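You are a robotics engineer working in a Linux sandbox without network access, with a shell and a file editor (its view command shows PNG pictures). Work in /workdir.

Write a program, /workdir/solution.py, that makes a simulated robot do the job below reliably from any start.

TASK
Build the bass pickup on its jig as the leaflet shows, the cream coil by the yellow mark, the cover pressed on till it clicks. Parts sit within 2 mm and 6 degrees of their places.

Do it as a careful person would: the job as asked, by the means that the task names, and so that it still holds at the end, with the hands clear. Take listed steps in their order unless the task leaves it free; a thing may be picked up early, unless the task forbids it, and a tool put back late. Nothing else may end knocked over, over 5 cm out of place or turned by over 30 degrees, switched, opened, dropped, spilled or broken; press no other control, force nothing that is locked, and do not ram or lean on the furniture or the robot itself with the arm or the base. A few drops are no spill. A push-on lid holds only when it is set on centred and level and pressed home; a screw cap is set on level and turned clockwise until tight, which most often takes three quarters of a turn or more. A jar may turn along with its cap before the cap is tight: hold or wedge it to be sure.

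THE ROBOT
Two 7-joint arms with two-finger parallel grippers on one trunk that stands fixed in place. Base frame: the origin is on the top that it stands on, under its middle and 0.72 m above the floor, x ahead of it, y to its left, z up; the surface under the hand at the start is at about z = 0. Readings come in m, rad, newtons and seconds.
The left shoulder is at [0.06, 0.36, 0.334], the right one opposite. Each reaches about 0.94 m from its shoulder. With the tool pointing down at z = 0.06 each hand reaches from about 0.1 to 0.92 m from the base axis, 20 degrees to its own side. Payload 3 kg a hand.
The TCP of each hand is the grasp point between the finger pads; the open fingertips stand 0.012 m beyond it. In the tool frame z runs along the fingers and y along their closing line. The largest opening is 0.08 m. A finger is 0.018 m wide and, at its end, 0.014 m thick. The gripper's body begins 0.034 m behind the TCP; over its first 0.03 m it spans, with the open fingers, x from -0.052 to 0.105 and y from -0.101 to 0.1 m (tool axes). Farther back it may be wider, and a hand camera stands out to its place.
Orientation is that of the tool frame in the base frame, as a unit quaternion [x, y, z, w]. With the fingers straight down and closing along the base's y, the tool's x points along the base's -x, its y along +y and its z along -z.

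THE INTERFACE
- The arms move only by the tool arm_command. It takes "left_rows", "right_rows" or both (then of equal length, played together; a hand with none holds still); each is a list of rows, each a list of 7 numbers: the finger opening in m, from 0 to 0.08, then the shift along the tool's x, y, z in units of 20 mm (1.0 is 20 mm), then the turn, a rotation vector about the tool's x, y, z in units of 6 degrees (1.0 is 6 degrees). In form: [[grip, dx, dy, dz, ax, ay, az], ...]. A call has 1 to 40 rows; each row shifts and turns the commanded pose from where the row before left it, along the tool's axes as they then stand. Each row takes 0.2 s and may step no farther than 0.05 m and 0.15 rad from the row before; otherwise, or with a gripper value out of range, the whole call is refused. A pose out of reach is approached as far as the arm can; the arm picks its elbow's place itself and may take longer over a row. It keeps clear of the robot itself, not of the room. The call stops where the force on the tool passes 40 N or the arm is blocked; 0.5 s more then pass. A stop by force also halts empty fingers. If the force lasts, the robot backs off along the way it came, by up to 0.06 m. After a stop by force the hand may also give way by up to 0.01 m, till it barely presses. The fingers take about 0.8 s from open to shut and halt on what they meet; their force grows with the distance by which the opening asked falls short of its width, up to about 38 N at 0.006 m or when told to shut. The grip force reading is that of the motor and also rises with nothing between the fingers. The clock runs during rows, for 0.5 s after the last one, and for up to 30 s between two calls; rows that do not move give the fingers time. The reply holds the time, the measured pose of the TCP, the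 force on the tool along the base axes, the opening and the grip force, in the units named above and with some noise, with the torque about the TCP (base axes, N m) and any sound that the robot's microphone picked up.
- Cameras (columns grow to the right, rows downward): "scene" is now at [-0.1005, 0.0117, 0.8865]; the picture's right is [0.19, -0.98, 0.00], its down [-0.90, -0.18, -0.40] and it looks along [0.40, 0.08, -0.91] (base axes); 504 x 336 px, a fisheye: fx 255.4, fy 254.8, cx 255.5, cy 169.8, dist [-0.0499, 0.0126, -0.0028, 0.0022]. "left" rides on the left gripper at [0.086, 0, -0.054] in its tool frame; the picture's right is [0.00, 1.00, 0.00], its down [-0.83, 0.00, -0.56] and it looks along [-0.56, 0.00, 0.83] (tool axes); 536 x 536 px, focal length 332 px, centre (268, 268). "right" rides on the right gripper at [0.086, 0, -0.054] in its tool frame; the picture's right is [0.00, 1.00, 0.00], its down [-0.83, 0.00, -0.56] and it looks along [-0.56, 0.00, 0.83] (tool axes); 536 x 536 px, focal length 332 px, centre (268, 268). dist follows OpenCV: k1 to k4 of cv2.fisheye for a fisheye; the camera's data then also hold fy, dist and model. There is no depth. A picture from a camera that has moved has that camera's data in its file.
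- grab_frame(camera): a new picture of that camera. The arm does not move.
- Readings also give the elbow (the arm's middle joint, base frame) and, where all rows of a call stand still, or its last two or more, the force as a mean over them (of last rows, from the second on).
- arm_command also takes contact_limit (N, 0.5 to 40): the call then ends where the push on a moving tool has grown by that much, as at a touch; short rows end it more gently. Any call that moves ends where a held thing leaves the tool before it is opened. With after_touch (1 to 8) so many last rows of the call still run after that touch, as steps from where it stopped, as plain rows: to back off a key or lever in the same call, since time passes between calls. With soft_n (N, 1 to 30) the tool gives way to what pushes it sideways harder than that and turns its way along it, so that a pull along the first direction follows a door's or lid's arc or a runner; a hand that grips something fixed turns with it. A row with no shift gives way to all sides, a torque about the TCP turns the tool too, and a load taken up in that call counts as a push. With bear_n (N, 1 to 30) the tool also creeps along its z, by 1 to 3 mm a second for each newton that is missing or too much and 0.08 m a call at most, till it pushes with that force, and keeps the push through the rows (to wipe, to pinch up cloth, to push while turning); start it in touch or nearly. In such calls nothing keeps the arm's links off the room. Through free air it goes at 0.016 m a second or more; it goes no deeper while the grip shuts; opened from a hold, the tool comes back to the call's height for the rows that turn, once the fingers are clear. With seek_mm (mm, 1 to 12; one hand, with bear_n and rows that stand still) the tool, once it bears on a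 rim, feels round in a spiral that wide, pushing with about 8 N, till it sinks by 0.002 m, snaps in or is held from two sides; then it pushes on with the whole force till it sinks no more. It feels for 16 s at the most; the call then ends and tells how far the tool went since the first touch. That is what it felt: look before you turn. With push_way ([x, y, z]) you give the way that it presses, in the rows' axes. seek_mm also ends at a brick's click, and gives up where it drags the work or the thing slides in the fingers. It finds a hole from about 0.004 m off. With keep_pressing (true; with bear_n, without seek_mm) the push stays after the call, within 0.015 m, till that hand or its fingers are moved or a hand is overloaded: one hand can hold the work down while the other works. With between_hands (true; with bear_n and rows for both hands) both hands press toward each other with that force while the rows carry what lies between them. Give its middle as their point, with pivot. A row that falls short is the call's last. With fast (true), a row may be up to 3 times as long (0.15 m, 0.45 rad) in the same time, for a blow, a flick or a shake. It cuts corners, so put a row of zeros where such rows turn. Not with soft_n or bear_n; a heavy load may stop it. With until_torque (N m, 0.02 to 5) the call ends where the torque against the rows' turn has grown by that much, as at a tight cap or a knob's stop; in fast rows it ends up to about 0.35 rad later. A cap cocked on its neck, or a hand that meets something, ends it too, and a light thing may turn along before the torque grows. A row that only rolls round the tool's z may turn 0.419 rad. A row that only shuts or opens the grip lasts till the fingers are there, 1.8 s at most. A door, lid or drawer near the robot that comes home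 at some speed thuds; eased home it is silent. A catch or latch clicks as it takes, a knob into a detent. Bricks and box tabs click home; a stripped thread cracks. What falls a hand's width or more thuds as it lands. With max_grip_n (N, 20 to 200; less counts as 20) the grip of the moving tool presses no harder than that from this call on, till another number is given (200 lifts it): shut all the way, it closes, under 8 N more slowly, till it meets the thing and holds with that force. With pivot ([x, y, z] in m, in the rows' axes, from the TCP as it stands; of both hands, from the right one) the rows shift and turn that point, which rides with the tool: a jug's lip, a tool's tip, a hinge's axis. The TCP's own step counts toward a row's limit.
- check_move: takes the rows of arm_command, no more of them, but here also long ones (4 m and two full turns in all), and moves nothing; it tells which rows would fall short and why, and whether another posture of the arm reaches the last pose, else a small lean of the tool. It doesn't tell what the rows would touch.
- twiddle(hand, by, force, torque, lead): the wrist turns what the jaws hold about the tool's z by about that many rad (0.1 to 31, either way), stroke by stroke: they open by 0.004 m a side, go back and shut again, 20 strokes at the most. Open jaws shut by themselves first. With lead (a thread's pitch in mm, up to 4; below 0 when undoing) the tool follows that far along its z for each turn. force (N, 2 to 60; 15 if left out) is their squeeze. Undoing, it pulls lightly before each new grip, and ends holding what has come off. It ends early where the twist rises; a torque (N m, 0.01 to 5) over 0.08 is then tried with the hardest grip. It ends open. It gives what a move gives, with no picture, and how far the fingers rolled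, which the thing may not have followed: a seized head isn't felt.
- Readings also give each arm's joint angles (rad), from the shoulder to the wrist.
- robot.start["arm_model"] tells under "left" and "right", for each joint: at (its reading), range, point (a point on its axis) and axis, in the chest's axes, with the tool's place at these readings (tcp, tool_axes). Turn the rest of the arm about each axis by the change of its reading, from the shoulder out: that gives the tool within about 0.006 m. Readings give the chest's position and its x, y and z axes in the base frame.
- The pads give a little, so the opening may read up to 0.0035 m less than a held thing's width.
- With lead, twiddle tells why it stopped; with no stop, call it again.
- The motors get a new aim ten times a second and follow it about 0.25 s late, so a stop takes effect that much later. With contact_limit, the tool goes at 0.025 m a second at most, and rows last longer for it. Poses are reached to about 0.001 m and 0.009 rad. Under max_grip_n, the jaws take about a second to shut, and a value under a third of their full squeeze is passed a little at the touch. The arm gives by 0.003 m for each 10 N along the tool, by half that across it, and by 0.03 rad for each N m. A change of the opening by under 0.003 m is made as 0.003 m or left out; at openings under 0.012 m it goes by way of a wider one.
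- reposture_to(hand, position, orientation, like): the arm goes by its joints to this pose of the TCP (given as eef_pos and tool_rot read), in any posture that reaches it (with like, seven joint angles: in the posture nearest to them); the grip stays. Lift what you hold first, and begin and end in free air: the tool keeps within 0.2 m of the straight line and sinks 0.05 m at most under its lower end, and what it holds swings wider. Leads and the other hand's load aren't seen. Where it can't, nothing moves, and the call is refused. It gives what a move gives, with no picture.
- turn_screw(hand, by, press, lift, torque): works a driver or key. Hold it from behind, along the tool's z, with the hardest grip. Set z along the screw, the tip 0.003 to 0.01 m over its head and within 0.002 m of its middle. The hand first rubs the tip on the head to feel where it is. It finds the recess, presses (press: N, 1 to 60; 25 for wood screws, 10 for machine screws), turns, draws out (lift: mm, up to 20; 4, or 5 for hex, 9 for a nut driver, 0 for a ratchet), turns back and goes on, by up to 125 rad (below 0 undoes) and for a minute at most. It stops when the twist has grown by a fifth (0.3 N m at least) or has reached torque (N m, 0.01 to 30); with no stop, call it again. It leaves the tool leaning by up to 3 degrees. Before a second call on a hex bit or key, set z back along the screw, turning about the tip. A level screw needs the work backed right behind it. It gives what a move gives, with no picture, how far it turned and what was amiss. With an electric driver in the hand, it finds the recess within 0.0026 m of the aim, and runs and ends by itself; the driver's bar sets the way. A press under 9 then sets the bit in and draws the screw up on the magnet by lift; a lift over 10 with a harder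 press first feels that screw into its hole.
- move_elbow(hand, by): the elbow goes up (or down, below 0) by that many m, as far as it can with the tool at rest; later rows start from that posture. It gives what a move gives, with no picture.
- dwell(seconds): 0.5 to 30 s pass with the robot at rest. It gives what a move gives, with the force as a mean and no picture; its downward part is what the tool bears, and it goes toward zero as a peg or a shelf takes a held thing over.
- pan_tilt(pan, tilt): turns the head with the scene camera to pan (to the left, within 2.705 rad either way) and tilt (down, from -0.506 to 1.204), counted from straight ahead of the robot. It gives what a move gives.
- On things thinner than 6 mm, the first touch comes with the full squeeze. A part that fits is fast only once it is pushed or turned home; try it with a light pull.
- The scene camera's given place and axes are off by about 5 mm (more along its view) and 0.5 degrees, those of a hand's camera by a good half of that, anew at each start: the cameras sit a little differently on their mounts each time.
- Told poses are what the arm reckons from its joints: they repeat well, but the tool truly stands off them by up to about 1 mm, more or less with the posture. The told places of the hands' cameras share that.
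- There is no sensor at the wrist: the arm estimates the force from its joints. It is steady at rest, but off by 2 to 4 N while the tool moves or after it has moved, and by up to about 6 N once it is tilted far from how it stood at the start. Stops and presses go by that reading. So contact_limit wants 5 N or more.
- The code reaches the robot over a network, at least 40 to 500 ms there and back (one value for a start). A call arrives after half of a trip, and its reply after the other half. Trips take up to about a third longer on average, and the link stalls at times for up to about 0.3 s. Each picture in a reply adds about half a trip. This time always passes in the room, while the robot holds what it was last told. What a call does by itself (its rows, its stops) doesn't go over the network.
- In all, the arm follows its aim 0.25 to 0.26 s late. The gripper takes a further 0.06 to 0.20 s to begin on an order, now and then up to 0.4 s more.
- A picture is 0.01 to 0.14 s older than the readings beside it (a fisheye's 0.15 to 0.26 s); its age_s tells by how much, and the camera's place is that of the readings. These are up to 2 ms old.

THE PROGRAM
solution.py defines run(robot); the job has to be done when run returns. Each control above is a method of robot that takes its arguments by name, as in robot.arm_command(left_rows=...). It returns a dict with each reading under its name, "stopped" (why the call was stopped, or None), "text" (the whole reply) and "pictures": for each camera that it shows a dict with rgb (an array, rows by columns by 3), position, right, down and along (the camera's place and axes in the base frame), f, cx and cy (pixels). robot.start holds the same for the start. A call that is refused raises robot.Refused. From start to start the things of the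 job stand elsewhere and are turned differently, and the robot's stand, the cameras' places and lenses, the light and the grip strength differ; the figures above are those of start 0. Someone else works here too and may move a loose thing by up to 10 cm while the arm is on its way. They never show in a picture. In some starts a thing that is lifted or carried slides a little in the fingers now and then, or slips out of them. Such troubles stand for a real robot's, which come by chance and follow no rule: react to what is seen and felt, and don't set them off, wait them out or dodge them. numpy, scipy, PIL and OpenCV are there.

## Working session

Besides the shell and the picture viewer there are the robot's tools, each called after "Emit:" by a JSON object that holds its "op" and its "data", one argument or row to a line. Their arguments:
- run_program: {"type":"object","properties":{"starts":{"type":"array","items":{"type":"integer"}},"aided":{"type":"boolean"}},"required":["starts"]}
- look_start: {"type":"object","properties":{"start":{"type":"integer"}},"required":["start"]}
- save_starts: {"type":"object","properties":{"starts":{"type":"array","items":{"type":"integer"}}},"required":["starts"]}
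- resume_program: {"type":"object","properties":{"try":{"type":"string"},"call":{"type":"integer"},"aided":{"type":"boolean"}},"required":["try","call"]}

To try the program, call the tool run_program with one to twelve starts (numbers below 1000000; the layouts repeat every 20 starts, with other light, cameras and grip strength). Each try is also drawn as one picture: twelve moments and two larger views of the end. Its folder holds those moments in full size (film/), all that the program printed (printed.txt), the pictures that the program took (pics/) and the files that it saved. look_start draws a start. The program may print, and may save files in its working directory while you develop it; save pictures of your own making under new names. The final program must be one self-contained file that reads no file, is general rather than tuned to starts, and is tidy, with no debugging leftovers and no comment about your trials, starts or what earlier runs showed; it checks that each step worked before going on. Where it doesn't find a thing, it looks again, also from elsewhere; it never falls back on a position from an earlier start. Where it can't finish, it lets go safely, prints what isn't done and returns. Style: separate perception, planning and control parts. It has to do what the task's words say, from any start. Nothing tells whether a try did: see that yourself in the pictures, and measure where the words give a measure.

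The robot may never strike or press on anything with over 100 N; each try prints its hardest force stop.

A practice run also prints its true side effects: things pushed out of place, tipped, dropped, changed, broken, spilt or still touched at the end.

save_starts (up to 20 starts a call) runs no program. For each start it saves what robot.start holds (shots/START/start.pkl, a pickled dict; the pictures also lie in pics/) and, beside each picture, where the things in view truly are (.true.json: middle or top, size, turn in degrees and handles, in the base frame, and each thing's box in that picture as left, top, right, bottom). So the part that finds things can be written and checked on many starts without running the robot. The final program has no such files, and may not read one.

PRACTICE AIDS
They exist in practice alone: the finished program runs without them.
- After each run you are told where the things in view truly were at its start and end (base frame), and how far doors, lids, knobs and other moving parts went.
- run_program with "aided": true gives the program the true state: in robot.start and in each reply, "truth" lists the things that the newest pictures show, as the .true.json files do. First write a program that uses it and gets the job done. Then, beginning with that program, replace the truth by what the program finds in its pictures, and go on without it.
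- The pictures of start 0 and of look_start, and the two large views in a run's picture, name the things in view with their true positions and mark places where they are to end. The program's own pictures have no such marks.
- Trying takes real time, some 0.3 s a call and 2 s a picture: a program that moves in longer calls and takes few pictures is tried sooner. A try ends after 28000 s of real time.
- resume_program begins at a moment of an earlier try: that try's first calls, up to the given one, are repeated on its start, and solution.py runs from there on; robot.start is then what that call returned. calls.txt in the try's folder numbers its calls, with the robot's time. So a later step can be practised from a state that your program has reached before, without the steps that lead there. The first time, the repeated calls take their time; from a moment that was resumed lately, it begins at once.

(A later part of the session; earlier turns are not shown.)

```bash
cd /workdir && wc -l src/*.py && cat src/h_task.py
```

```text
  132 src/a_geometry.py
  154 src/b_parts.py
  218 src/c_vision.py
  342 src/d_finding.py
   64 src/e_kinematics.py
  330 src/f_planning.py
   96 src/g_control.py
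  463 src/h_task.py
 1799 total
# ======================================================================== control: the job

PARKED = np.array([0.44, -0.2, -1.45, 2.5, 0.0, 0.4, 0.0])
ALOFT = 0.17
ATTEMPTS = 10


class Job:
    """Builds the pickup. One arm works at a time while the other stays parked beside the table."""

    def __init__(self, robot):
        self.robot = robot
        self.left, self.right = Arm(robot, "left"), Arm(robot, "right")
        self.arm = self.left
        self.bench = Bench([self.left.kinematics.shoulder, self.right.kinematics.shoulder])
        self.jig_seen_by = {}
        self.grasp = None

    @property
    def other(self):
        return self.right if self.arm is self.left else self.left

    # ---------------------------------------------------------------- getting about

    @property
    def cruise(self):
        """The height at which the hand, with what it may hold, passes over all things."""
        tops = [corners_of(part_box)[:, 2].max() for part_box in boxes_of(self.bench.things())]
        return max(CRUISE, max(tops) + 0.04)

    def rise(self):
        arm, climb = self.arm, self.cruise - self.arm.aim[2, 3]
        if climb > 0.006:
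            clear = [raised(arm.aim, min(climb, 0.03) * share) for share in (1 / 3, 1)]
            arm.move(*clear, hover(self.bench, arm.kinematics, clear[-1], self.cruise), stride=0.021)

    def untwist(self):
        """Unwinds the shoulder, which turns of the hand can wind up, where there is room for that."""
        arm, here = self.arm, self.arm.aim
        for high in (at_least(here, ALOFT), at_least(here, ALOFT + 0.07)):
            plain = arm.kinematics.posture(high)
            if plain is None or abs(arm.joints[2]) < abs(plain[2]) + 0.9:
                return
            if room_to_swing(self.bench, arm.kinematics, arm.joints, plain, arm.held):
                with contextlib.suppress(self.robot.Refused):
                    arm.reposture(high, plain)
                    arm.move(here)
                return

    def reach(self, goal, *onward):
        """Goes to a pose by a way over the things, provided that the onward poses are in reach from there."""
        arm = self.arm
        self.rise()
        self.untwist()
        for route in routes(self.bench, arm.kinematics, arm.aim, at_least(goal, self.cruise)):
            if arm.can_follow([*route, goal, *onward]):
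                *legs, last = (route[first:first + 20] for first in range(0, len(route), 20))
                for leg in (*legs, [*last, last[-1], goal]):
                    arm.move(*leg)
                    self.untwist()
                return True
        return False

    def go(self, goal):
        if not self.reach(goal):
            raise Setback(f"the {self.arm.side} arm found no way")

    @staticmethod
    def gateway(arm):
        """Two poses on an arm's way in from the side."""
        inward = arm.kinematics.inward
        return tool_down([0.385, -0.36 * inward, 0.12], 0), tool_down([0.29, -0.125 * inward, 0.12], 50 * inward)

    def park(self, arm):
        arm.reposture(arm.kinematics.forward(PARKED)[0], PARKED)
        arm.parked = True

    def straighten(self):
        """Brings the arm into its plain posture over the middle of the table, where it has room for that."""
        inward = self.arm.kinematics.inward
        middle = tool_down([*HUB + [-0.02, 0.03 * inward], ALOFT], 70 * inward)
        self.go(middle)
        self.arm.reposture(middle)

    def leave(self, arm):
        for pose in reversed(self.gateway(arm)):
            arm.reposture(pose)
        self.park(arm)

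    def enter(self, arm):
        for pose in self.gateway(arm):
            arm.reposture(pose)
        arm.parked = False

    def use(self, arm):
        """Makes an arm the working one."""
        if arm is not self.arm:
            self.straighten()
            self.leave(self.arm)
            self.arm = arm
            if arm.parked:
                self.enter(arm)
        own = self.jig_seen_by.get(arm)
        if own is not None and mismatch(own, self.bench.jig.pose) < 3 * MM:
            self.bench.jig.pose = own
        else:
            self.measure_jig()

    # ---------------------------------------------------------------- looking

    def look_at_jig(self, view=None):
        """A view without the parts that hide the jig."""
        view, held = view or self.arm.look(), self.arm.held
        hiding = self.bench.fitted + ([Thing(held.part, view.tool @ held.pose)] if held else [])
        return view.without([part_box for thing in hiding for part_box in thing.boxes])

    def look_over(self, middle, half):
        """Takes views of an area until it is well covered."""
        arm, views = self.arm, []
        if not arm.held:
            arm.opening = WIDE_OPEN
        while len(views) < 6 and any(map(self.reach, itertools.islice(
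                viewpoints(self.bench, arm.kinematics, arm.camera.mount, middle, half, views), 12))):
            views.append(arm.look())
            yield views[-1]

    def find_jig(self, place):
        for middle in (place, *tiles_around(place)):
            for view in itertools.chain([self.arm.look()], self.look_over(middle, TILE)):
                jig = find_part([view], JIG, middle, TILE, [], [])
                if jig:
                    return jig
        raise Setback("the jig is nowhere to be seen")

    def measure_jig(self):
        """Measures the jig from several sides. The first time, that also calibrates the hand's camera."""
        arm, bench, camera = self.arm, self.bench, self.arm.camera
        sides = [(-50, 8), (0, 18), (0, 0)] if camera.calibrated else [(-90, 0), (0, 18), (90, 0), (0, 0)]
        for _ in range(4):
            views = [self.look_at_jig() for side in sides if self.reach(facing_jig(bench, arm.kinematics, *side))]
            if len(views) < 2:
                raise Setback(f"the jig is out of the {arm.side} arm's reach")
            if camera.calibrated:
                pose = match(views, JIG, bench.jig.pose, LEVEL_SLACK).pose
            else:
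                pose = calibrate(camera, views, JIG.edges, shift(z=-bench.jig.pose[2, 3]) @ bench.jig.pose, leeway(5, 5, 0.3, 0, 0, 3))
            if min(agreement([view], JIG.edges, pose) for view in views) > 0.3:
                if not camera.calibrated:
                    camera.grey, camera.calibrated = tint_at(views, carry(pose, JIG_GREY)), True
                self.jig_seen_by[arm] = bench.jig.pose = pose
                return
            if not camera.calibrated:
                camera.correction = np.eye(4)
            bench.jig = self.find_jig(bench.jig.place)
        raise Setback("the jig could not be measured")

    def jig_in_place(self, view):
        """Whether a view shows the jig where it is believed to be. A slight creep is followed."""
        believed = self.bench.jig.pose
        seen = match([self.look_at_jig(view)], JIG, believed, leeway(1, 1, 0, 0, 0, 0.7))
        if seen.score < 0.2 or mismatch(believed, seen.pose) > 1.3 * MM:
            return False
        self.jig_seen_by[self.arm] = self.bench.jig.pose = believed @ nudge(0.3 * step_of(inverse(believed) @ seen.pose))
        return True

    def survey(self, middle, half=TILE):
        """Takes stock of an area, with a closer look at doubtful finds."""
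        if abs(middle[1]) > 0.1:
            self.use(self.right if middle[1] > 0 else self.left)
        self.bench.take_stock(list(self.look_over(middle, half)), middle, half)
        for thing in self.bench.doubtful(margin=0.12):
            self.bench.take_stock(list(self.look_over(thing.place, SPOT)), thing.place, SPOT)
        for thing in self.bench.doubtful(margin=-0.05):
            self.bench.loose.remove(thing)

    def locate(self, part):
        """The loose things of a kind. If none is known, it looks where one was last and then farther afield."""
        bench = self.bench
        place = bench.last_seen.get(part, bench.jig.place)
        for middle, half in [(place, NEARBY), *((middle, TILE) for middle in tiles_around(place))]:
            if not bench.of(part):
                self.survey(middle, half)
        if not bench.of(part):
            raise Impasse(f"no {part.name} is to be seen anywhere")
        return bench.of(part)

    # ---------------------------------------------------------------- taking and passing

    def approach(self, things, step, aside=False):
        """Brings the arm that has the best grasp over one of the things, and gives that grasp or None."""
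        def best_cost(arm):
            best = next(grasps(self.bench, arm.kinematics, things, step, aside), None)
            return best.cost + 2 * (arm is not self.arm) if best else np.inf

        costs = {arm: best_cost(arm) for arm in (self.left, self.right)}
        for arm in sorted((arm for arm in costs if costs[arm] < np.inf), key=costs.get):
            self.use(arm)
            self.rise()
            for grasp in itertools.islice(grasps(self.bench, arm.kinematics, things, step, aside), 30):
                arm.opening = grasp.opening
                above = hover(self.bench, arm.kinematics, grasp.tool(0.03), max(CRUISE, grasp.tool(0.07)[2, 3]))
                if self.reach(above, *map(grasp.tool, (0.03, 0.015, 0))):
                    return grasp
        return None

    def miss(self, grasp, why):
        """Notes a grasp that came to nothing, and takes a fresh look at the place."""
        self.bench.misses.append((grasp.thing.place, grasp.tool()))
        self.bench.forget(grasp.thing)
        self.rise()
        self.survey(grasp.thing.place, NEARBY)
        raise Setback(f"the {grasp.thing.part.name} {why}")

    def take(self, grasp):
        """Closes in on a thing with two looks at it, grips it and lifts it."""
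        arm, thing, views = self.arm, grasp.thing, []
        for back in (0.03, 0.0):
            views.append(arm.look())
            seen = second_look(views, thing)
            if seen:
                thing.pose = seen.pose
            elif not self.bench.misses_at(thing):
                self.miss(grasp, "is not where it was")
            if grasp.clearance(self.bench.obstacles(thing), grasp.opening) < -MM:
                raise Setback(f"the {thing.part.name} needs another grasp")
            if arm.feel(grasp.tool(back), stride=0.005 if back else 0.003) > 2.5 * MM:
                self.miss(grasp, "has something in the fingers' way")
        arm.grip(0.0)
        excess = arm.gap - grasp.width
        if not -3.5 * MM < excess < (1.5 if thing.part in POLES else 6) * MM:
            arm.grip(max(grasp.opening, arm.gap + 4 * MM))
            self.miss(grasp, "did not come between the fingers")
        if excess > 0.5 * MM:
            grasp.onward = TO_TABLE
        held = inverse(arm.pose) @ thing.pose
        arm.held, self.grasp = Thing(thing.part, held if grasp.onward == TO_TABLE else squared(held)), grasp
        self.bench.forget(thing)
        self.rise()

    def lay_down(self):
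        """Puts what the hand holds on a free spot of the table. A part that stands on its side is tipped flat."""
        arm, held = self.arm, self.arm.held
        for spot in itertools.islice(free_spots(self.bench, arm.kinematics, held, self.grasp.pitch), 20):
            if self.reach(raised(spot, 0.045), spot):
                arm.feel(raised(spot, -MM), stride=0.003)
                arm.aim = arm.pose
                laid = Thing(held.part, arm.pose @ held.pose)
                arm.grip(arm.gap + 0.012)
                self.bench.last_seen[held.part] = laid.place
                if laid.on_side:
                    by_its_top = at_height(arm.aim, arm.aim[2, 3] - lowest(arm.aim @ FINGER) + held.part.width - 3 * MM)
                    arm.move(by_its_top, by_its_top @ shift(y=0.02), stride=0.003)
                self.rise()
                return laid
        raise Setback("there is no free spot on the table")

    def hand_over(self, step):
        """Passes a pole piece that is held across to the other hand, which takes it by its free end."""
        giver, taker = self.arm, self.other
        self.straighten()
        try:
            giver.reposture(tool_down([*HUB, 0.125], 90 * giver.kinematics.inward, -45))
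            self.enter(taker)
            pitch = -self.grasp.pitch
            pole = Thing(step.part, giver.pose @ shift(*giver.held.pose[:3, 3]) @ turn("y", pitch - 90) @ turn("z", 180))
            grasp = Grasp(pole, np.eye(4), pinch(0, 0, 2.5 * MM, pitch), pitch, step.part.width, TO_JIG, 0)
            taker.opening, views = 0.024, []
            for back in (0.045, 0.018):
                taker.move(*glide(taker.kinematics, taker.aim, grasp.tool(back)))
                views.append(taker.look())
            pole.pose = match(views, step.part, pole.pose, leeway(1.5, 1.5, 1.5, 0, 0, 0)).pose
            giver.move(giver.aim)
            if taker.feel(grasp.tool(), stride=0.002) > 3 * MM:
                raise Setback("the hands did not meet")
            taker.grip(0.0)
            if not -3.5 * MM < taker.gap - grasp.width < MM:
                taker.grip(0.024)
                raise Setback("the other hand got no hold")
            giver.grip(0.02)
            taker.held, self.grasp = Thing(step.part, squared(inverse(taker.pose) @ pole.pose)), grasp
        finally:
            self.part_hands(*((giver, taker) if taker.held else (taker, giver)))

    def part_hands(self, leaving, staying):
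        """After a meeting of the hands, parks one arm and sets the other one upright."""
        if not leaving.parked:
            leaving.move(leaving.aim @ shift(z=-0.04), stride=0.02)
            leaving.move(*glide(leaving.kinematics, leaving.aim, self.gateway(leaving)[1]))
            self.leave(leaving)
        self.arm = staying
        staying.move(*glide(staying.kinematics, staying.aim, tool_down(staying.aim[:3, 3], heading_of(staying.aim))))
        self.use(staying)

    def make_room(self, things):
        """Takes the nearest other part away from things that the hands can't get at."""
        def nearness(other):
            return min(separation(other.boxes, thing.boxes).min() for thing in things)

        steps = {step.part: step for step in leaflet()}
        neighbours = [other for other in self.bench.of(*steps) if other not in things and nearness(other) < 0.06]
        for other in sorted(neighbours, key=nearness):
            grasp = self.approach([other], steps[other.part], aside=True)
            if grasp:
                return grasp
        raise Setback(f"the hands can't get at the {things[0].part.name}")

    def fetch(self, step):
        """Gets a step's part into the working hand, ready for the jig. It may have to be laid elsewhere first."""
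        for _ in range(4):
            things = self.locate(step.part)
            grasp = self.approach(things, step) or self.approach(things, step, aside=True) or self.make_room(things)
            self.take(grasp)
            if grasp.onward == TO_OTHER_HAND:
                self.hand_over(step)
            if grasp.onward != TO_TABLE:
                return
            self.survey(self.lay_down().place, SPOT)
        raise Setback(f"the {step.part.name} won't come to hand")

    # ---------------------------------------------------------------- building

    def seat_pose(self, step):
        """The tool pose for letting go, and the pose above it in which the part clears the pins."""
        arm = self.arm
        goal = letting_go(self.bench, arm.kinematics, step, arm.held.pose, self.bench.obstacles())
        if goal is None:
            raise Setback(f"the {step.part.name} can't go on the jig as it is held")
        return goal, raised(goal, PIN_TIPS + 0.01 - lowest(goal @ arm.held.boxes))

    def insert(self, step):
        """Lines the held part up by sight, lowers it by touch and lets it go."""
        arm = self.arm
        for attempt in range(4):
            self.go(self.seat_pose(step)[1])
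            view = arm.look()
            arm.held = in_hand(view, arm.held)
            if not self.jig_in_place(view):
                self.measure_jig()
                self.go(self.seat_pose(step)[1])
            goal, above = self.seat_pose(step)
            arm.move(above)
            deepest, highest = goal[2, 3] - 1.2 * MM, goal[2, 3] + (1.2 if step.part is BAR else 2.5) * MM
            arm.feel(at_height(goal, deepest), stride=0.002)
            if arm.pose[2, 3] > highest and (attempt or step.part in POLES):
                arm.follow([arm.aim] * 3, bear_n=TOUCH, seek_mm=3)
                arm.aim = arm.pose
                arm.feel(at_height(arm.aim, deepest), stride=0.002)
            if arm.pose[2, 3] < highest + 0.2 * MM * attempt:
                arm.move(at_height(arm.aim, arm.pose[2, 3] + 0.7 * MM))
                arm.let_go(step.release, sway=4 * MM if step.part is BAR else 0.0)
                self.rise()
                return
        raise Setback(f"the {step.part.name} won't go down to its seat")

    def inspect(self, step):
        """A step's part as it shows near its seat, posed in the seat's frame, or None."""
        arm, views = self.arm, []
        self.rise()
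        arm.opening = WIDE_OPEN
        for side in [(0, 0)] if step.part in POLES else [(0, 0), (-60, 0)]:
            self.go(facing_jig(self.bench, arm.kinematics, *side))
            views.append(arm.look())
        if not self.jig_in_place(views[0]):
            self.measure_jig()
            views = [arm.look()]
        seat = self.bench.jig.pose @ step.seat
        seen = on_seat(views, step.part, seat)
        return seen and Thing(step.part, inverse(seat) @ seen.pose, seen.score)

    def over_part(self, step, along=0.0):
        """The tool pose with the fingertips on top of a seated part."""
        top = self.bench.jig.pose @ step.seat @ shift(along, 0, step.part.top + FINGERTIP)
        return tool_down(top[:3, 3], heading_of(facing_jig(self.bench, self.arm.kinematics, 0, 0)))

    def seated(self, step):
        """Whether a step's part sits in its place. One that stands proud is nudged down."""
        for _ in range(2):
            seen = self.inspect(step)
            if not seen or np.linalg.norm(seen.place) > 2 * MM:
                return False
            if seen.pose[2, 3] < 1.5 * MM and angle(seen.pose, np.eye(4)) < 4:
                return True
            top = self.over_part(step, -0.1 * step.seat[0, 3])
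            self.arm.grip(0.0)
            self.go(raised(top, 0.035))
            self.arm.feel(raised(top, -2 * MM), stride=0.002)
            if self.arm.pose[2, 3] < top[2, 3] + 1.2 * MM:
                return True
        return False

    def fit(self, step):
        """Carries out one step of the leaflet, starting over after every setback."""
        released = None
        for _ in range(ATTEMPTS):
            try:
                if self.arm.held:
                    released = self.lay_down()
                if released:
                    if np.linalg.norm(released.place - self.bench.jig.place) < 0.1 and self.seated(step):
                        return
                    print(f"The {step.part.name} is not on its seat.")
                    self.bench.last_seen[released.part] = released.place
                    self.survey(released.place, NEARBY)
                    released = None
                self.fetch(step)
                self.insert(step)
                released = Thing(step.part, self.bench.jig.pose @ step.seat)
            except Setback as setback:
                print(f"Setback: {setback}.")
                if isinstance(setback, Slipped):
                    released = setback.thing
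        raise Impasse(f"the {step.part.name} could not be fitted")

    def press_cover(self, step):
        """Presses on the cover, to both sides of the pole pieces, ever harder until it clicks."""
        arm = self.arm
        for along in (0.0, -0.019, 0.019):
            top = self.over_part(step, along)
            arm.opening = 0.036
            self.go(raised(top, 0.012))
            arm.feel(raised(top, -MM), stride=MM)
            while "snap" not in arm.text and arm.force[2] < 33 and arm.aim[2, 3] > top[2, 3] - 0.014:
                arm.follow([raised(arm.aim, -MM)] * 3)
            if "snap" in arm.text:
                return
        raise Setback("the cover did not click")

    def begin(self):
        """Parks the right arm, finds the jig and takes stock on both sides of it."""
        self.right.move(shift(y=-0.1) @ self.right.aim)
        self.park(self.right)
        self.left.move(shift(-0.08, 0.06) @ self.left.aim)
        self.left.reposture(tool_down([*HUB + [-0.01, 0.05], 0.24], 0, 15))
        self.bench.jig = self.find_jig(HUB)
        self.bench.backdrop = backdrop(self.bench.jig.place)
        self.measure_jig()
        for side in (-1, 1):
            self.survey(self.bench.jig.place + [0, 0.24 * side])

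    def build(self, steps):
        self.begin()
        for step in steps:
            self.fit(step)
            if step.part is COVER:
                self.press_cover(step)
            self.bench.done.append(step)

    def finish(self):
        """Leaves the hands empty and clear of the work."""
        if self.arm.held:
            self.lay_down()
        self.arm.move(at_least(self.arm.aim, ALOFT), stride=0.02)


def run(robot):
    job, steps = Job(robot), leaflet()
    for stage in (lambda: job.build(steps), job.finish):
        try:
            stage()
        except (Setback, Impasse, robot.Refused) as trouble:
            print(f"Stopped: {trouble}.")
    missing = [step.part.name for step in steps if step not in job.bench.done]
    print("Not done: " + ", ".join(missing) + "." if missing else "The pickup is built.")
```

```bash
cd /workdir && cat src/g_control.py
```

```text
# ======================================================================== control: one arm

WIDE_OPEN = 0.08
TOUCH = 8.0


class Slipped(Setback):
    """A thing has left the fingers."""

    def __init__(self, thing):
        super().__init__(f"the {thing.part.name} slipped out of the fingers")
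        self.thing = thing


class Arm:
    """Moves one arm and keeps track of its readings, of the pose that it was last told and of what it holds."""

    def __init__(self, robot, side):
        self.robot, self.side = robot, side
        self.kinematics = Kinematics(robot.start, side)
        self.opening, self.held, self.parked, self.pose = WIDE_OPEN, None, False, None
        self._read(robot.start)
        self.aim = self.pose
        self.camera = Camera(robot.start["pictures"][side], self.pose)

    def _read(self, reply):
        self.text, before = reply.get("text") or "", self.pose
        self.pose = shift(*reply[f"{self.side}_eef_pos"])
        self.pose[:3, :3] = Rotation.from_quat(reply[f"{self.side}_tool_rot"]).as_matrix()
        self.gap, self.joints = reply[f"{self.side}_finger_gap"], reply[f"{self.side}_joint angles"]
        self.force = np.array(reply.get(f"{self.side}_mean force", reply[f"{self.side}_contact_force"]))
        arrived = not reply.get("stopped") and "out of reach" not in self.text
        if not arrived:
            self.aim = self.pose
        if self.held and (self.gap < 3 * MM or "left the tool" in self.text):
            behind = shift(*np.clip((before - self.pose)[:3, 3] / 2, -0.05, 0.05))
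            lost, self.held = Thing(self.held.part, behind @ self.pose @ self.held.pose), None
            raise Slipped(lost)
        return arrived

    def _rows(self, poses, stride, swing):
        rows, start = [], self.aim
        for pose in poses:
            way = step_of(inverse(start) @ pose)
            count = int(np.ceil(max(distance(start, pose) / stride, angle(start, pose) / swing, 1e-6)))
            for i in range(count):
                step = step_of(inverse(nudge(way * i / count)) @ nudge(way * (i + 1) / count))
                rows.append([float(self.opening), *(step[:3] / 0.02).tolist(), *(np.degrees(step[3:]) / 6).tolist()])
            start = pose
        return rows

    def follow(self, poses, stride=0.04, **limits):
        """Goes through the poses on straight lines and tells whether it got to the end."""
        rows = self._rows(poses, stride, 8)
        self.aim = poses[-1]
        return all(self._read(self.robot.arm_command(**{f"{self.side}_rows": rows[first:first + 40]}, **limits))
                   for first in range(0, len(rows), 40))

    def can_follow(self, poses):
        rows = self._rows(poses[::-1][::len(poses) // 40 + 1][::-1], 1.0, 180)
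        return "every row is in reach" in self.robot.check_move(**{f"{self.side}_rows": rows})["text"]

    def move(self, *poses, stride=0.04):
        if not self.follow(poses, stride):
            raise Setback(f"the {self.side} arm was stopped on its way")

    def feel(self, pose, stride):
        """Goes toward a pose until the tool touches something, and tells how far short of it that was."""
        return 0.0 if self.follow([pose], stride, contact_limit=TOUCH) else distance(self.pose, pose)

    def grip(self, opening):
        self.opening, self.held = opening, None
        self.follow([self.aim] * 3)

    def let_go(self, opening, sway=0.0):
        """Opens and eases off upward. Fingers that rub on something leave it behind if they sway along it as they rise."""
        self.grip(opening)
        self.move(*(raised(self.aim, i * MM) @ shift(sway * (-1) ** i) for i in range(9)), stride=0.004)

    def reposture(self, pose, posture=None):
        """Goes a long way through free air, into a known posture."""
        posture = self.kinematics.posture(pose) if posture is None else posture
        reply = self.robot.reposture_to(hand=self.side, position=pose[:3, 3].tolist(), like=posture.tolist(),
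                                        orientation=Rotation.from_matrix(pose[:3, :3]).as_quat().tolist())
        self.aim = pose
        if not self._read(reply):
            raise Setback(f"the {self.side} arm was stopped on its way")

    def look(self):
        """Takes a view with the arm at rest. Further moves count from where it has come to rest."""
        self._read(self.robot.dwell(seconds=0.5))
        self.aim = self.pose
        picture = self.robot.grab_frame(camera=self.side)["pictures"][self.side]
        return View(picture, self.camera, self.pose[:3, 3], self.gap)
```

```bash
cd /workdir && cat src/f_planning.py src/b_parts.py
```

```text
# ======================================================================== planning: the leaflet and the bench

@dataclass(eq=False)
class Step:
    """One part of the leaflet. tips: the fingertips' height on the part; floor: how low they may go on the jig;
    release: the opening that lets the part go."""
    part: Part
    seat: np.ndarray
    tips: float
    floor: float
    release: float


def leaflet():
    lines = [(PLATE, (0, 0, 20), 0.5, 20.3, 56), (BAR, (0, 0, 22), 2, 22.3, 14.3),
             (CREAM, (0, -12, 28), 2, 28.5, 31), (RED, (0, 12, 28), 5, 42, 31)]
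    lines += [(part, (x, y, 33), 1.5, 45, 16) for part, y in ((SILVER, -12), (GOLD, 12)) for x in BORES]
    lines += [(COVER, (0, 0, 21), 8, 21, 64)]
    return [Step(part, shift(*np.array(seat) * MM), *np.array(lengths) * MM) for part, seat, *lengths in lines]


DEPTH = 0.21


def backdrop(place):
    """The room beyond the parts, which the hands leave to the leaflets and the microphone."""
    stands = shift(DEPTH) @ turn("y", 24) @ box((0, 100), (-250, 620), (-20, 300))
    return shift(*place) @ np.array([stands, box((165, 215), (-220, -160), (220, 600))])


class Bench:
    """What is known of the things on the table."""

    def __init__(self, shoulders):
        self.shoulders = np.array(shoulders)[:, :2]
        self.jig, self.loose, self.done = None, [], []
        self.backdrop = backdrop(HUB - [0.06, 0])
        self.last_seen, self.misses = {}, []

    @property
    def fitted(self):
        return [Thing(step.part, self.jig.pose @ step.seat) for step in self.done]

    @property
    def supports(self):
        return [self.jig, *self.fitted, *self.of(*BOARDS)] if self.jig else []

    def of(self, *parts):
        return [thing for thing in self.loose if thing.part in parts]

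    def things(self, apart_from=None):
        return self.supports + [thing for thing in self.loose if thing.part not in BOARDS and thing is not apart_from]

    def obstacles(self, apart_from=None):
        return np.concatenate([self.backdrop, boxes_of(self.things(apart_from))])

    def forget(self, thing):
        self.loose.remove(thing)
        self.last_seen[thing.part] = thing.place

    def doubtful(self, margin):
        return [thing for thing in self.of(*FLAT_PARTS) if thing.part in self.last_seen and thing.score < LOOKS[thing.part].agreement + margin]

    def misses_at(self, thing):
        return sum(np.linalg.norm(place - thing.place) < 4 * MM for place, _ in self.misses)

    def take_stock(self, views, middle, half):
        """Brings what is known of an area up to date."""
        def inside(thing):
            return np.all(np.abs(thing.place - middle) < half)

        if not views:
            return
        beyond = np.array([max(middle[0] + half[0] - self.jig.place[0] - DEPTH, 0), 0])
        middle, half = middle - beyond / 2, half - beyond / 2
        self.loose = [thing for thing in self.loose if thing.part in BOARDS or not inside(thing)]
        for part in BOARDS + FLAT_PARTS:
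            if part in BOARDS or self.wanted(part):
                supports = [thing for thing in self.supports if thing.part is not part]
                others = [thing for thing in self.loose if thing.part not in (part, *BOARDS, *POLES)]
                found = find_part(views, part, middle, half, supports, others, part in self.last_seen and not self.of(part))
                for old in self.of(part):
                    if found and inside(old):
                        old.score = min(old.score, agreement(views, part.edges, old.pose, 1.5) + 0.25)
                self._keep_best([part], [found] if found else [])
        self._keep_best(POLES, find_poles(views, middle, half, [thing for thing in self.things() if thing not in self.of(*POLES)]))

    def wanted(self, part):
        return (len(BORES) if part in POLES else 1) - sum(step.part is part for step in self.done)

    def _keep_best(self, parts, found):
        fitted = [thing for thing in self.fitted if thing.part in parts]
        sightings = distinct(thing for thing in self.of(*parts) + found if self.misses_at(thing) < 4
                             and all(distance(thing.pose, other.pose) > 12 * MM for other in fitted))
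        self.loose = [thing for thing in self.loose if thing.part not in parts]
        for part in parts:
            self.loose += [thing for thing in sightings if thing.part is part][:self.wanted(part)]


# ======================================================================== planning: ways and viewpoints

CRUISE = 0.095
AMPLE = 0.022
HUB = np.array([0.30, 0.0])
TILE, NEARBY, SPOT = np.array([(0.16, 0.17), (0.12, 0.13), (0.06, 0.06)])
WRIST = np.array([0, 0, -0.21])
HAND_RIM = np.array(patch((-15, 15), range(-96, 97, 24), -40) + patch((0,), (-100, 100), -40) + patch((-20, 20), range(-95, 96, 19), -80)
                    + patch((-52, 80, 105), (-21, 0, 21), -50)) * MM


def elbow_room(bench, kinematics, tool):
    """By how much the hand keeps off the arms' columns and the wrist stays within its arm's range."""
    rim = np.linalg.norm(carry(tool, HAND_RIM)[:, None, :2] - bench.shoulders, axis=-1).min()
    wrist = carry(tool, WRIST)[:2]
    stretch = np.linalg.norm(wrist - kinematics.shoulder[:2])
    return min(rim - 0.095, np.linalg.norm(wrist - bench.shoulders, axis=-1).min() - 0.15, stretch - 0.28, 0.8 - stretch)


def hand_fits(bench, kinematics, tool, obstacles):
    return elbow_room(bench, kinematics, tool) > 0 and separation(tool @ HAND, obstacles).min() > 2 * MM


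def glide(kinematics, start, end):
    """Poses from start to end, about a row apart, that turn the way that the wrist can."""
    first, last = (np.r_[pose[:3, 3], kinematics.heading(pose),
                         step_of(inverse(tool_down(pose[:3, 3], heading_of(pose))) @ pose)] for pose in (start, end))
    change = last - first
    count = int(np.ceil(max(np.linalg.norm(change[:3]) / 0.039, np.hypot(change[3], np.degrees(np.linalg.norm(change[4:]))) / 7.7, 1)))
    return [tool_down(state[:3], state[3]) @ nudge(state[4:]) for state in np.linspace(first, last, count + 1)[1:]]


def routes(bench, kinematics, start, end):
    """Free ways between two poses above the things, the plainest first."""
    def placed(pose, x, y):
        return shift(x - pose[0, 3], y - pose[1, 3]) @ at_height(pose, max(start[2, 3], end[2, 3]))

    obstacles = bench.obstacles()
    allowance = min(elbow_room(bench, kinematics, start), elbow_room(bench, kinematics, end), AMPLE / 2) - MM
    by_hub = [placed(start, *HUB), placed(end, *HUB)]
    by_lane = [placed(start, HUB[0], start[1, 3]), *by_hub, placed(end, HUB[0], end[1, 3])]
    for stops in ([], [placed(end, *start[:2, 3])], [placed(start, *end[:2, 3])], by_hub, by_lane[:-1], by_lane[1:], by_lane):
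        route = [pose for a, b in zip([start, *stops], [*stops, end]) for pose in glide(kinematics, a, b)]
        if (min(elbow_room(bench, kinematics, pose) for pose in route) > allowance
                and separation(np.concatenate([pose @ HAND for pose in route]), obstacles).min() > 0):
            yield route


def room_to_swing(bench, kinematics, start, end, held):
    """Whether wrist, hand and load keep well clear of all things while the joints go from one posture to another."""
    carried, swept = np.array([*HAND, *fingers(0.05), *(held.boxes if held else [])]), []
    for tool, points, _ in map(kinematics.forward, np.linspace(start, end, 9)[1:]):
        swept += [*tool @ carried, shift(*points[5]) @ block(120, 120, -60, 60)]
    return separation(np.array(swept), bench.obstacles()).min() > 0.024


def tiles_around(place):
    """Middles of areas that together cover the table, the nearest first."""
    middles = [HUB + [x, y] for x in (-0.14, 0.1) for y in (-0.5, -0.25, 0, 0.25, 0.5)]
    return sorted(middles, key=lambda middle: np.linalg.norm(middle - place))


def in_sight(eye, points):
    """Which points a hand camera sees well: near, from above and clear of the fingers."""
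    x, y, z = carry(inverse(eye), points).T
    span = np.linalg.norm(points - eye[:3, 3], axis=1)
    return (np.abs(x) < 0.74 * z) & (y > -0.74 * z) & (y < np.where(np.abs(x) < 0.3 * z, 0.6, 0.3) * z) & (span < 0.31)


def viewpoints(bench, kinematics, mount, middle, half, views):
    """Tool poses that would add to what the views show of an area, the most telling first."""
    points = Grid(middle, half, 0.02).places.reshape(-1, 2) + 0.01
    points = points[np.linalg.norm(points[:, None] - bench.shoulders, axis=-1).min(1) > 0.12]
    points = np.c_[points, np.full(len(points), 0.015)]
    counts = sum((in_sight(view.pose, points) for view in views), np.zeros(len(points), int))
    worth = np.array([1, 0.8, 0.5, 0.15, 0])[np.minimum(counts, 4)] / len(points)
    offers, obstacles = [], bench.obstacles()
    for x, y, heading in itertools.product(np.arange(-0.2, 0.21, 0.04), np.arange(-0.24, 0.25, 0.04), range(0, 360, 45)):
        tool = tool_down([*middle + [x, y], min(0.085 + 0.6 * half[0], 0.165)], heading, 12)
        eye = tool @ mount
        if elbow_room(bench, kinematics, tool) > 0.036 and all(distance(eye, view.pose) > 0.07 for view in views):
            ease = 1 - 0.05 * kinematics.awkwardness(tool) - np.linalg.norm(eye[:2, 3] - middle)
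            offers.append((worth @ in_sight(eye, points) * ease, tool))
    for gain, tool in sorted(offers, key=lambda offer: -offer[0]):
        if gain > 0.05 and separation(tool @ HAND, obstacles).min() > 0.015 and kinematics.posture(tool) is not None:
            yield tool


def facing_jig(bench, kinematics, swing, pitch):
    """A tool pose for a close look at the jig, swung from the line of its length."""
    heading = 90 * kinematics.inward + wrap(yaw_of(bench.jig.pose) - 90, 180) + swing * kinematics.inward
    tool = tool_down(np.zeros(3), heading, pitch)
    return shift(*np.r_[bench.jig.place, JIG.height] - carry(tool, [0.02, 0, 0.081])) @ tool


# ======================================================================== planning: grasps and places

TO_JIG, TO_OTHER_HAND, TO_TABLE = "to the jig", "to the other hand", "to the table"


@dataclass
class Grasp:
    """A way to take a thing. basis: the frame on the thing along whose z the hand comes; hold: the tool's pose in it."""
    thing: Thing
    basis: np.ndarray
    hold: np.ndarray
    pitch: float
    width: float
    onward: str
    cost: float
    slant: float = 0.0
    opening: float = 0.0

    def tool(self, back=0.0):
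        return self.thing.pose @ self.basis @ raised(self.hold, back)

    def clearance(self, obstacles, opening, margin=0.0):
        """How far the fingers, widened by a margin, keep from the obstacles as they come down and close."""
        swept = np.diag([1 + margin / 0.012, 1, 1, 1]) @ np.concatenate([fingers(self.width), fingers(opening + 2 * margin)])
        return min(separation(self.tool(back) @ swept, obstacles).min() for back in (0, 0.015))


def pinch(heading, along, tips, pitch):
    """A tool pose whose pads meet a part that far along the heading, their lowest corner at the height tips."""
    sine, cosine = np.sin(np.radians(pitch)), np.cos(np.radians(pitch))
    return turn("z", heading) @ tool_down([along + 8 * MM * sine, 0, tips + FINGERTIP * cosine + 9 * MM * abs(sine)], 0, pitch)


def flat_grasps(thing, tips):
    """Across the width, or across the height of a part that lies on its side.
    A part that is rolled, or held by its very end, has to be laid down and taken anew."""
    part, roll = thing.part, np.degrees(np.arctan2(*thing.pose[2, 1:3]))
    quarter = 90 * round(roll / 90)
    width, height = (part.height, part.width) if thing.on_side else (part.width, part.height)
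    shares = [0] * int(abs(roll - quarter) < 12) + [0.5, 1] * int(abs(roll - quarter) > 5)
    for share, heading, along, pitch, lift in itertools.product(shares, (0, 180), range(-45, 46, 9), range(-24, 25, 8), (0, 2, 4, 7)):
        overhang = abs(along) * MM - part.length / 2
        if overhang < 2.5 * MM and tips + lift * MM < height - 3.9 * MM:
            basis = shift(z=part.height / 2) @ turn("x", -quarter - share * (roll - quarter)) @ shift(z=-height / 2)
            onward = TO_TABLE if share or quarter or overhang > -7.5 * MM else TO_JIG
            cost = 3 * (onward == TO_TABLE) + 4 * share + (along / 17) ** 2 + abs(pitch) / 6 + lift / 2
            yield Grasp(thing, basis, pinch(heading, along * MM, tips + lift * MM, pitch), pitch, width, onward, cost)


def standing_grasps(thing, tips):
    for heading, along, pitch in itertools.product(range(0, 360, 15), (-4, 0, 4), (-24, -12, 0, 12, 24)):
        yield Grasp(thing, np.eye(4), pinch(heading, along * MM, tips, pitch), pitch, thing.part.width, TO_JIG,
                    abs(along) / 3 + abs(pitch) / 6)


def lying_grasps(thing):
    """By one end, for the other hand to take the other end; failing that, anyhow, to lay it down elsewhere."""
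    across, lengthwise = thing.part.width, thing.part.height
    ways = [(0, -10, across, across, TO_OTHER_HAND, 3)]
    ways += [(0, along, across, across, TO_TABLE, 9) for along in (-10, 0, 10)]
    ways += [(way * skew, along, across, across + 0.33 * MM * skew, TO_TABLE, 9 + (skew / 18) ** 2 + abs(along) / 3)
             for way in (-1, 1) for skew in (20, 26, 32) for along in (-3, 0, 3)]
    ways += [(90, along, lengthwise, lengthwise, TO_TABLE, 9 + abs(along) / 5) for along in (-6, 0, 6)]
    for (skew, along, width, span, onward, cost), heading, pitch in itertools.product(ways, (0, 180), range(-24, 29, 4)):
        if abs(pitch) <= 8 or onward == TO_TABLE:
            yield Grasp(thing, turn("y", -90), pinch(heading + skew, along * MM, -3.7 * MM, pitch), pitch, width, onward,
                        cost + abs(pitch) / 6, span - width)


def squared(held):
    """A pose in the tool frame as the closing fingers leave it: centred and flat on the pads."""
    return shift(held[0, 3], 0, held[2, 3]) @ turn("y", np.degrees(np.arctan2(held[0, 2], held[2, 2])))


def lowest(boxes):
    return min(corners_of(part_box)[:, 2].min() for part_box in boxes)


def hover(bench, kinematics, tool, height):
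    """A pose over a tool pose; where room is tight, it is drawn to the side that has more."""
    lack = np.clip(AMPLE - elbow_room(bench, kinematics, tool), 0, AMPLE)
    options = [shift(*lack * turn("z", way)[:2, 0]) @ at_least(tool, height) for way in range(0, 360, 20)]
    return max(options, key=lambda pose: elbow_room(bench, kinematics, pose))


def letting_go(bench, kinematics, step, held, obstacles):
    """The tool pose that brings a held part as near to its seat as the fingers can go, or None."""
    options = [bench.jig.pose @ step.seat @ turn("z", way) @ inverse(held) for way in (0, 180)]
    for tool in sorted(options, key=kinematics.awkwardness):
        tool = raised(tool, max(step.floor - lowest(tool @ FINGER), 0))
        if (hand_fits(bench, kinematics, tool, obstacles) and separation(tool @ fingers(step.release), obstacles).min() > -0.7 * MM
                and kinematics.posture(tool) is not None):
            return tool
    return None


def grasps(bench, kinematics, things, step, aside=False):
    """The grasps that an arm has room for on any of the things, the best first."""
    offers = []
    for thing in things:
        ways = (lying_grasps(thing) if thing.lying else standing_grasps(thing, step.tips) if thing.part in POLES
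                else flat_grasps(thing, step.tips))
        for grasp in ways:
            tool = grasp.tool()
            room = elbow_room(bench, kinematics, tool)
            if room > 0:
                missed = sum(distance(tool, other) < 6 * MM and angle(tool, other) < 25 for _, other in bench.misses)
                cost = grasp.cost + kinematics.awkwardness(tool) + 15 * max(1 - room / AMPLE, 0) ** 2 + 3 * missed + bench.misses_at(thing)
                offers += [(cost + extra, margin * MM, grasp) for margin, extra in ((5, 0), (3, 1), (1.5, 3), (0.3, 6))]
    obstacles = {thing: bench.obstacles(thing) for thing in things}
    for cost, margin, grasp in sorted(offers, key=lambda offer: offer[0]):
        if grasp.opening:
            continue
        opening = grasp.width + grasp.slant + 2.4 * margin + 2 * MM
        tool, near = grasp.tool(), obstacles[grasp.thing]
        if (grasp.clearance(near, opening, margin) > 0
                and all(hand_fits(bench, kinematics, pose, near) for pose in (tool, grasp.tool(0.03)))):
            grasp.opening, grasp.cost, grasp.onward = opening, cost, TO_TABLE if aside else grasp.onward
            held = squared(inverse(tool) @ grasp.thing.pose)
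            if kinematics.posture(tool) is not None and (
                    grasp.onward != TO_JIG or letting_go(bench, kinematics, step, held, near) is not None):
                yield grasp


def free_spots(bench, kinematics, held, pitch):
    """Tool poses that lay a held thing on the bare table, the roomiest first."""
    obstacles, offers = bench.obstacles(), []
    for x, y, swing in itertools.product(np.arange(-0.16, 0.13, 0.02), np.arange(-0.18, 0.19, 0.03), (90, 0)):
        tool = tool_down([*HUB + [x, y], 0], swing * kinematics.inward, pitch)
        tool = raised(tool, -min(lowest(tool @ held.boxes), lowest(tool @ FINGER)))
        room = separation(tool @ np.concatenate([held.boxes, fingers(held.part.width + 0.02)]), obstacles[:-1]).min()
        if room > 4 * MM and hand_fits(bench, kinematics, tool, obstacles):
            offers.append((0.05 * np.hypot(x, y) - min(room, 0.03) - min(elbow_room(bench, kinematics, tool), 0.03), tool))
    return (tool for _, tool in sorted(offers, key=lambda offer: offer[0]) if kinematics.posture(tool) is not None)


# ======================================================================== the parts
# A flat part's frame lies in the middle of its underside, x along its length, z up.
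# A pole piece's frame lies in its middle, z along its axis. Figures here are in millimetres.

PINS = [(x, y) for x in (-39.5, 39.5) for y in (-12.0, 12.0)]
BORES = (-28.5, -9.5, 9.5, 28.5)
RACK_HOLES = [(x, y) for x in (-95.0, -61.0, -27.0, 7.0) for y in (-23.0, 23.0)]
RESTS = [(-80, 5), (-30, 5), (38, 3), (82, 3)]
TOP = [(0, 0, 1), (0, 0, 1)]


def line(start, end, faces=TOP, spacing=3.0, radius=0.0):
    """Samples of a straight edge, one per row: point, tangent, the normals of the two faces that
    meet there, and a radius that is not zero where the edge is the outline of a round rod."""
    start, end = np.array(start, float), np.array(end, float)
    count = max(2, round(np.linalg.norm(end - start) / spacing))
    return [[*(start + (end - start) * (i + 0.5) / count) * MM, *unit(end - start), *faces[0], *faces[1], radius * MM]
            for i in range(count)]


def circle(x, y, z, radius, count, facing=1):
    return [[(x + radius * np.cos(a)) * MM, (y + radius * np.sin(a)) * MM, z * MM, -np.sin(a), np.cos(a), 0,
             0, 0, facing, 0, 0, facing, 0] for a in (np.arange(count) + 0.5) * 2 * np.pi / count]


def polygon(corners, z, spacing=3.0):
    return [row for a, b in zip(corners, corners[1:] + corners[:1]) for row in line((*a, z), (*b, z), TOP, spacing)]


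def rectangle(length, width, z, spacing=3.0):
    x, y = length / 2, width / 2
    return polygon([(-x, -y), (x, -y), (x, y), (-x, y)], z, spacing)


def rim(length, width, z, spacing=3.0):
    """The upper edges of a box, each seen together with its top or its side."""
    return [[*row[:9], row[4], -row[3], 0, 0] for row in rectangle(length, width, z, spacing)]


def skirt(length, width, z=0.0, spacing=6.0):
    """The lower edges of a box, each seen only together with its side."""
    rows = rectangle(length, width, z, spacing)
    return [[*row[:6], row[4], -row[3], 0, row[4], -row[3], 0, 0] for row in rows]


def rod(x, y, low, high, radius, spacing):
    return [row for side in (-1, 1) for row in line((x, y, low), (x, y, high), TOP, spacing, side * radius)]


def holes(places, z, radius, count):
    return [row for x, y in places for row in circle(x, y, z, radius, count)]


def plate_edges():
    rows = holes(PINS, 2, 1.95, 10)
    for side in (-1, 1):
        rows += line((side * 45.2, -23, 2), (side * 45.2, 23, 2))
        rows += line((-34, side * 23.7, 8), (34, side * 23.7, 8)) + line((-34, side * 21.9, 8), (34, side * 21.9, 8), spacing=6)
        rows += line((37, side * 24, 2), (44, side * 24, 2)) + line((-37, side * 24, 2), (-44, side * 24, 2))
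    return rows


def bar_edges():
    rows = skirt(67.8, 12.3)
    for side in (-1, 1):
        rows += line((-33, side * 6.15, 6), (33, side * 6.15, 6), [(0, 0, 1), (0, side, 0)])
        rows += line((side * 33.9, -5, 6), (side * 33.9, 5, 6), spacing=0.6)
    return rows


def coil_edges():
    return (rim(88.6, 23.6, 13) + skirt(88.6, 23.6) + holes([(x, 0) for x in BORES], 13, 4.5, 12)
            + holes([(-39.5, 0), (39.5, 0)], 13, 1.6, 8))


def cover_edges():
    return (rim(95.6, 53.6, 23) + skirt(95.6, 53.6, 0.6) + holes(PINS, 23, 1.8, 6)
            + holes([(x, y) for x in BORES for y in (-12, 12)], 23, 4.95, 10))


def jig_edges():
    mark = polygon([(-14.8, -44.2), (14.8, -44.2), (0, -30.95)], 20.2, 1.5)
    return rectangle(140.7, 89.8, 18.85) + mark + [row for x, y in PINS for row in rod(1.009 * x, 1.009 * y, 23, 46, 1.59, 3)]


def pole_edges():
    ends = [[*row[:9], row[4], -row[3], 0, 0] for end in (-1, 1) for row in circle(0, 0, end * 10.8, 4.5, 16, end)]
    return ends + rod(0, 0, -10, 10, 4.75, 3)


def pole_board_edges():
    rack = polygon([(-111, -37), (24, -37), (24, 37), (-111, 37)], 16, 4)
    return rack + holes(RACK_HOLES, 16, 5, 8) + rectangle(240, 125, 8, 5)


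def coil_board_edges():
    rests = [row for x, half in RESTS[2:] for side in (-half, half) for y in (-55, -33)
             for row in line((x + side, y, 16), (x + side, y + 8, 16), spacing=1.5)]
    return rests + rectangle(240, 170, 8, 6)


def block(length, width, low, high, x=0.0, y=0.0):
    return box((x - length / 2, x + length / 2), (y - width / 2, y + width / 2), (low, high))


def patch(xs, ys, z):
    return [(x, y, z) for x in xs for y in ys]


class Part:
    """A kind of thing: its size, its edges, some points that show its colour and the boxes that it fills."""

    def __init__(self, name, size, edges, spots=(), boxes=None):
        self.name, (self.length, self.width, self.height) = name, np.array(size) * MM
        self.edges, self.spots = np.array(edges, float), np.array(spots, float) * MM
        self.boxes = np.array(boxes or [block(size[0], size[1], 0, size[2])])
        self.top = corners_of(self.boxes[0])[:, 2].max()


ALONG = range(-30, 31, 10)
JIG = Part("jig", (140, 90, 20), jig_edges(), patch((-3, 0, 3), (-41, -38), 20),
           [block(140, 90, 0, 20)] + [block(3, 3, 20, 53, *pin) for pin in PINS])
POLE_BOARD = Part("pole board", (240, 125, 16), pole_board_edges(), (), [block(240, 125, 0, 8), block(135, 74, 8, 16, -43.5)])
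COIL_BOARD = Part("coil board", (240, 170, 16), coil_board_edges(), (),
                  [block(240, 170, 0, 8)] + [block(2 * half, 30, 8, 16, x, -40) for x, half in RESTS])
PLATE = Part("base plate", (90, 48, 8), plate_edges(), patch(ALONG, (-16, 16), 2),
             [block(90, 48, 0, 2), block(70, 2, 2, 8, y=-23), block(70, 2, 2, 8, y=23)])
BAR = Part("ferrite bar", (68, 12, 6), bar_edges(), patch(ALONG, (-2, 2), 6))
CREAM, RED = (Part(f"{colour} coil", (88, 23.5, 13), coil_edges(), patch(ALONG, (-8.3, 8.3), 13)) for colour in ("cream", "red"))
SILVER, GOLD = (Part(f"{colour} pole piece", (9.5, 9.5, 22), pole_edges(), patch((-2, 0, 2), (-2, 0, 2), 11),
                     [block(9, 9, -11, 11)]) for colour in ("silver", "gold"))
COVER = Part("cover", (96, 54, 23), cover_edges(), patch(ALONG, (-22, 0, 22), 23),
             [block(96, 54, 9, 23)] + [block(96, 2, 0, 9, y=y) for y in (-26, 26)] + [block(2, 54, 0, 9, x) for x in (-47, 47)])
FLAT_PARTS = (COVER, RED, CREAM, PLATE, BAR)
POLES = (SILVER, GOLD)
BOARDS = (POLE_BOARD, COIL_BOARD)
JIG_GREY = np.array(patch(range(-60, 61, 20), (-25, 0, 30), 20)) * MM
JIG_MARK = block(26, 12, 20, 20, y=-39)
PIN_TIPS = 53 * MM
TABLE = block(3000, 3000, -100, 0)

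# The gripper in its tool frame; a finger's y counts from the face of its pad.
FINGER = np.array([box((-9, 9), (0, 14), (-6, 12)), box((-10, 10), (6, 20), (-13, -6)), box((-12, 12), (7, 27), (-38, -13))])
HAND = np.array([box((-17, 17), (-100, 100), (-50, -34)), box((-30, 30), (-100, 100), (-100, -50)),
                 box((-52, 0), (-22, 22), (-100, -46)), box((0, 106), (-23, 23), (-90, -42)),
                 box((-48, 48), (-48, 48), (-290, -100))])
FINGERTIP = 12 * MM


def fingers(opening):
    one = shift(y=opening / 2) @ FINGER
    return np.concatenate([one, turn("z", 180) @ one])
```

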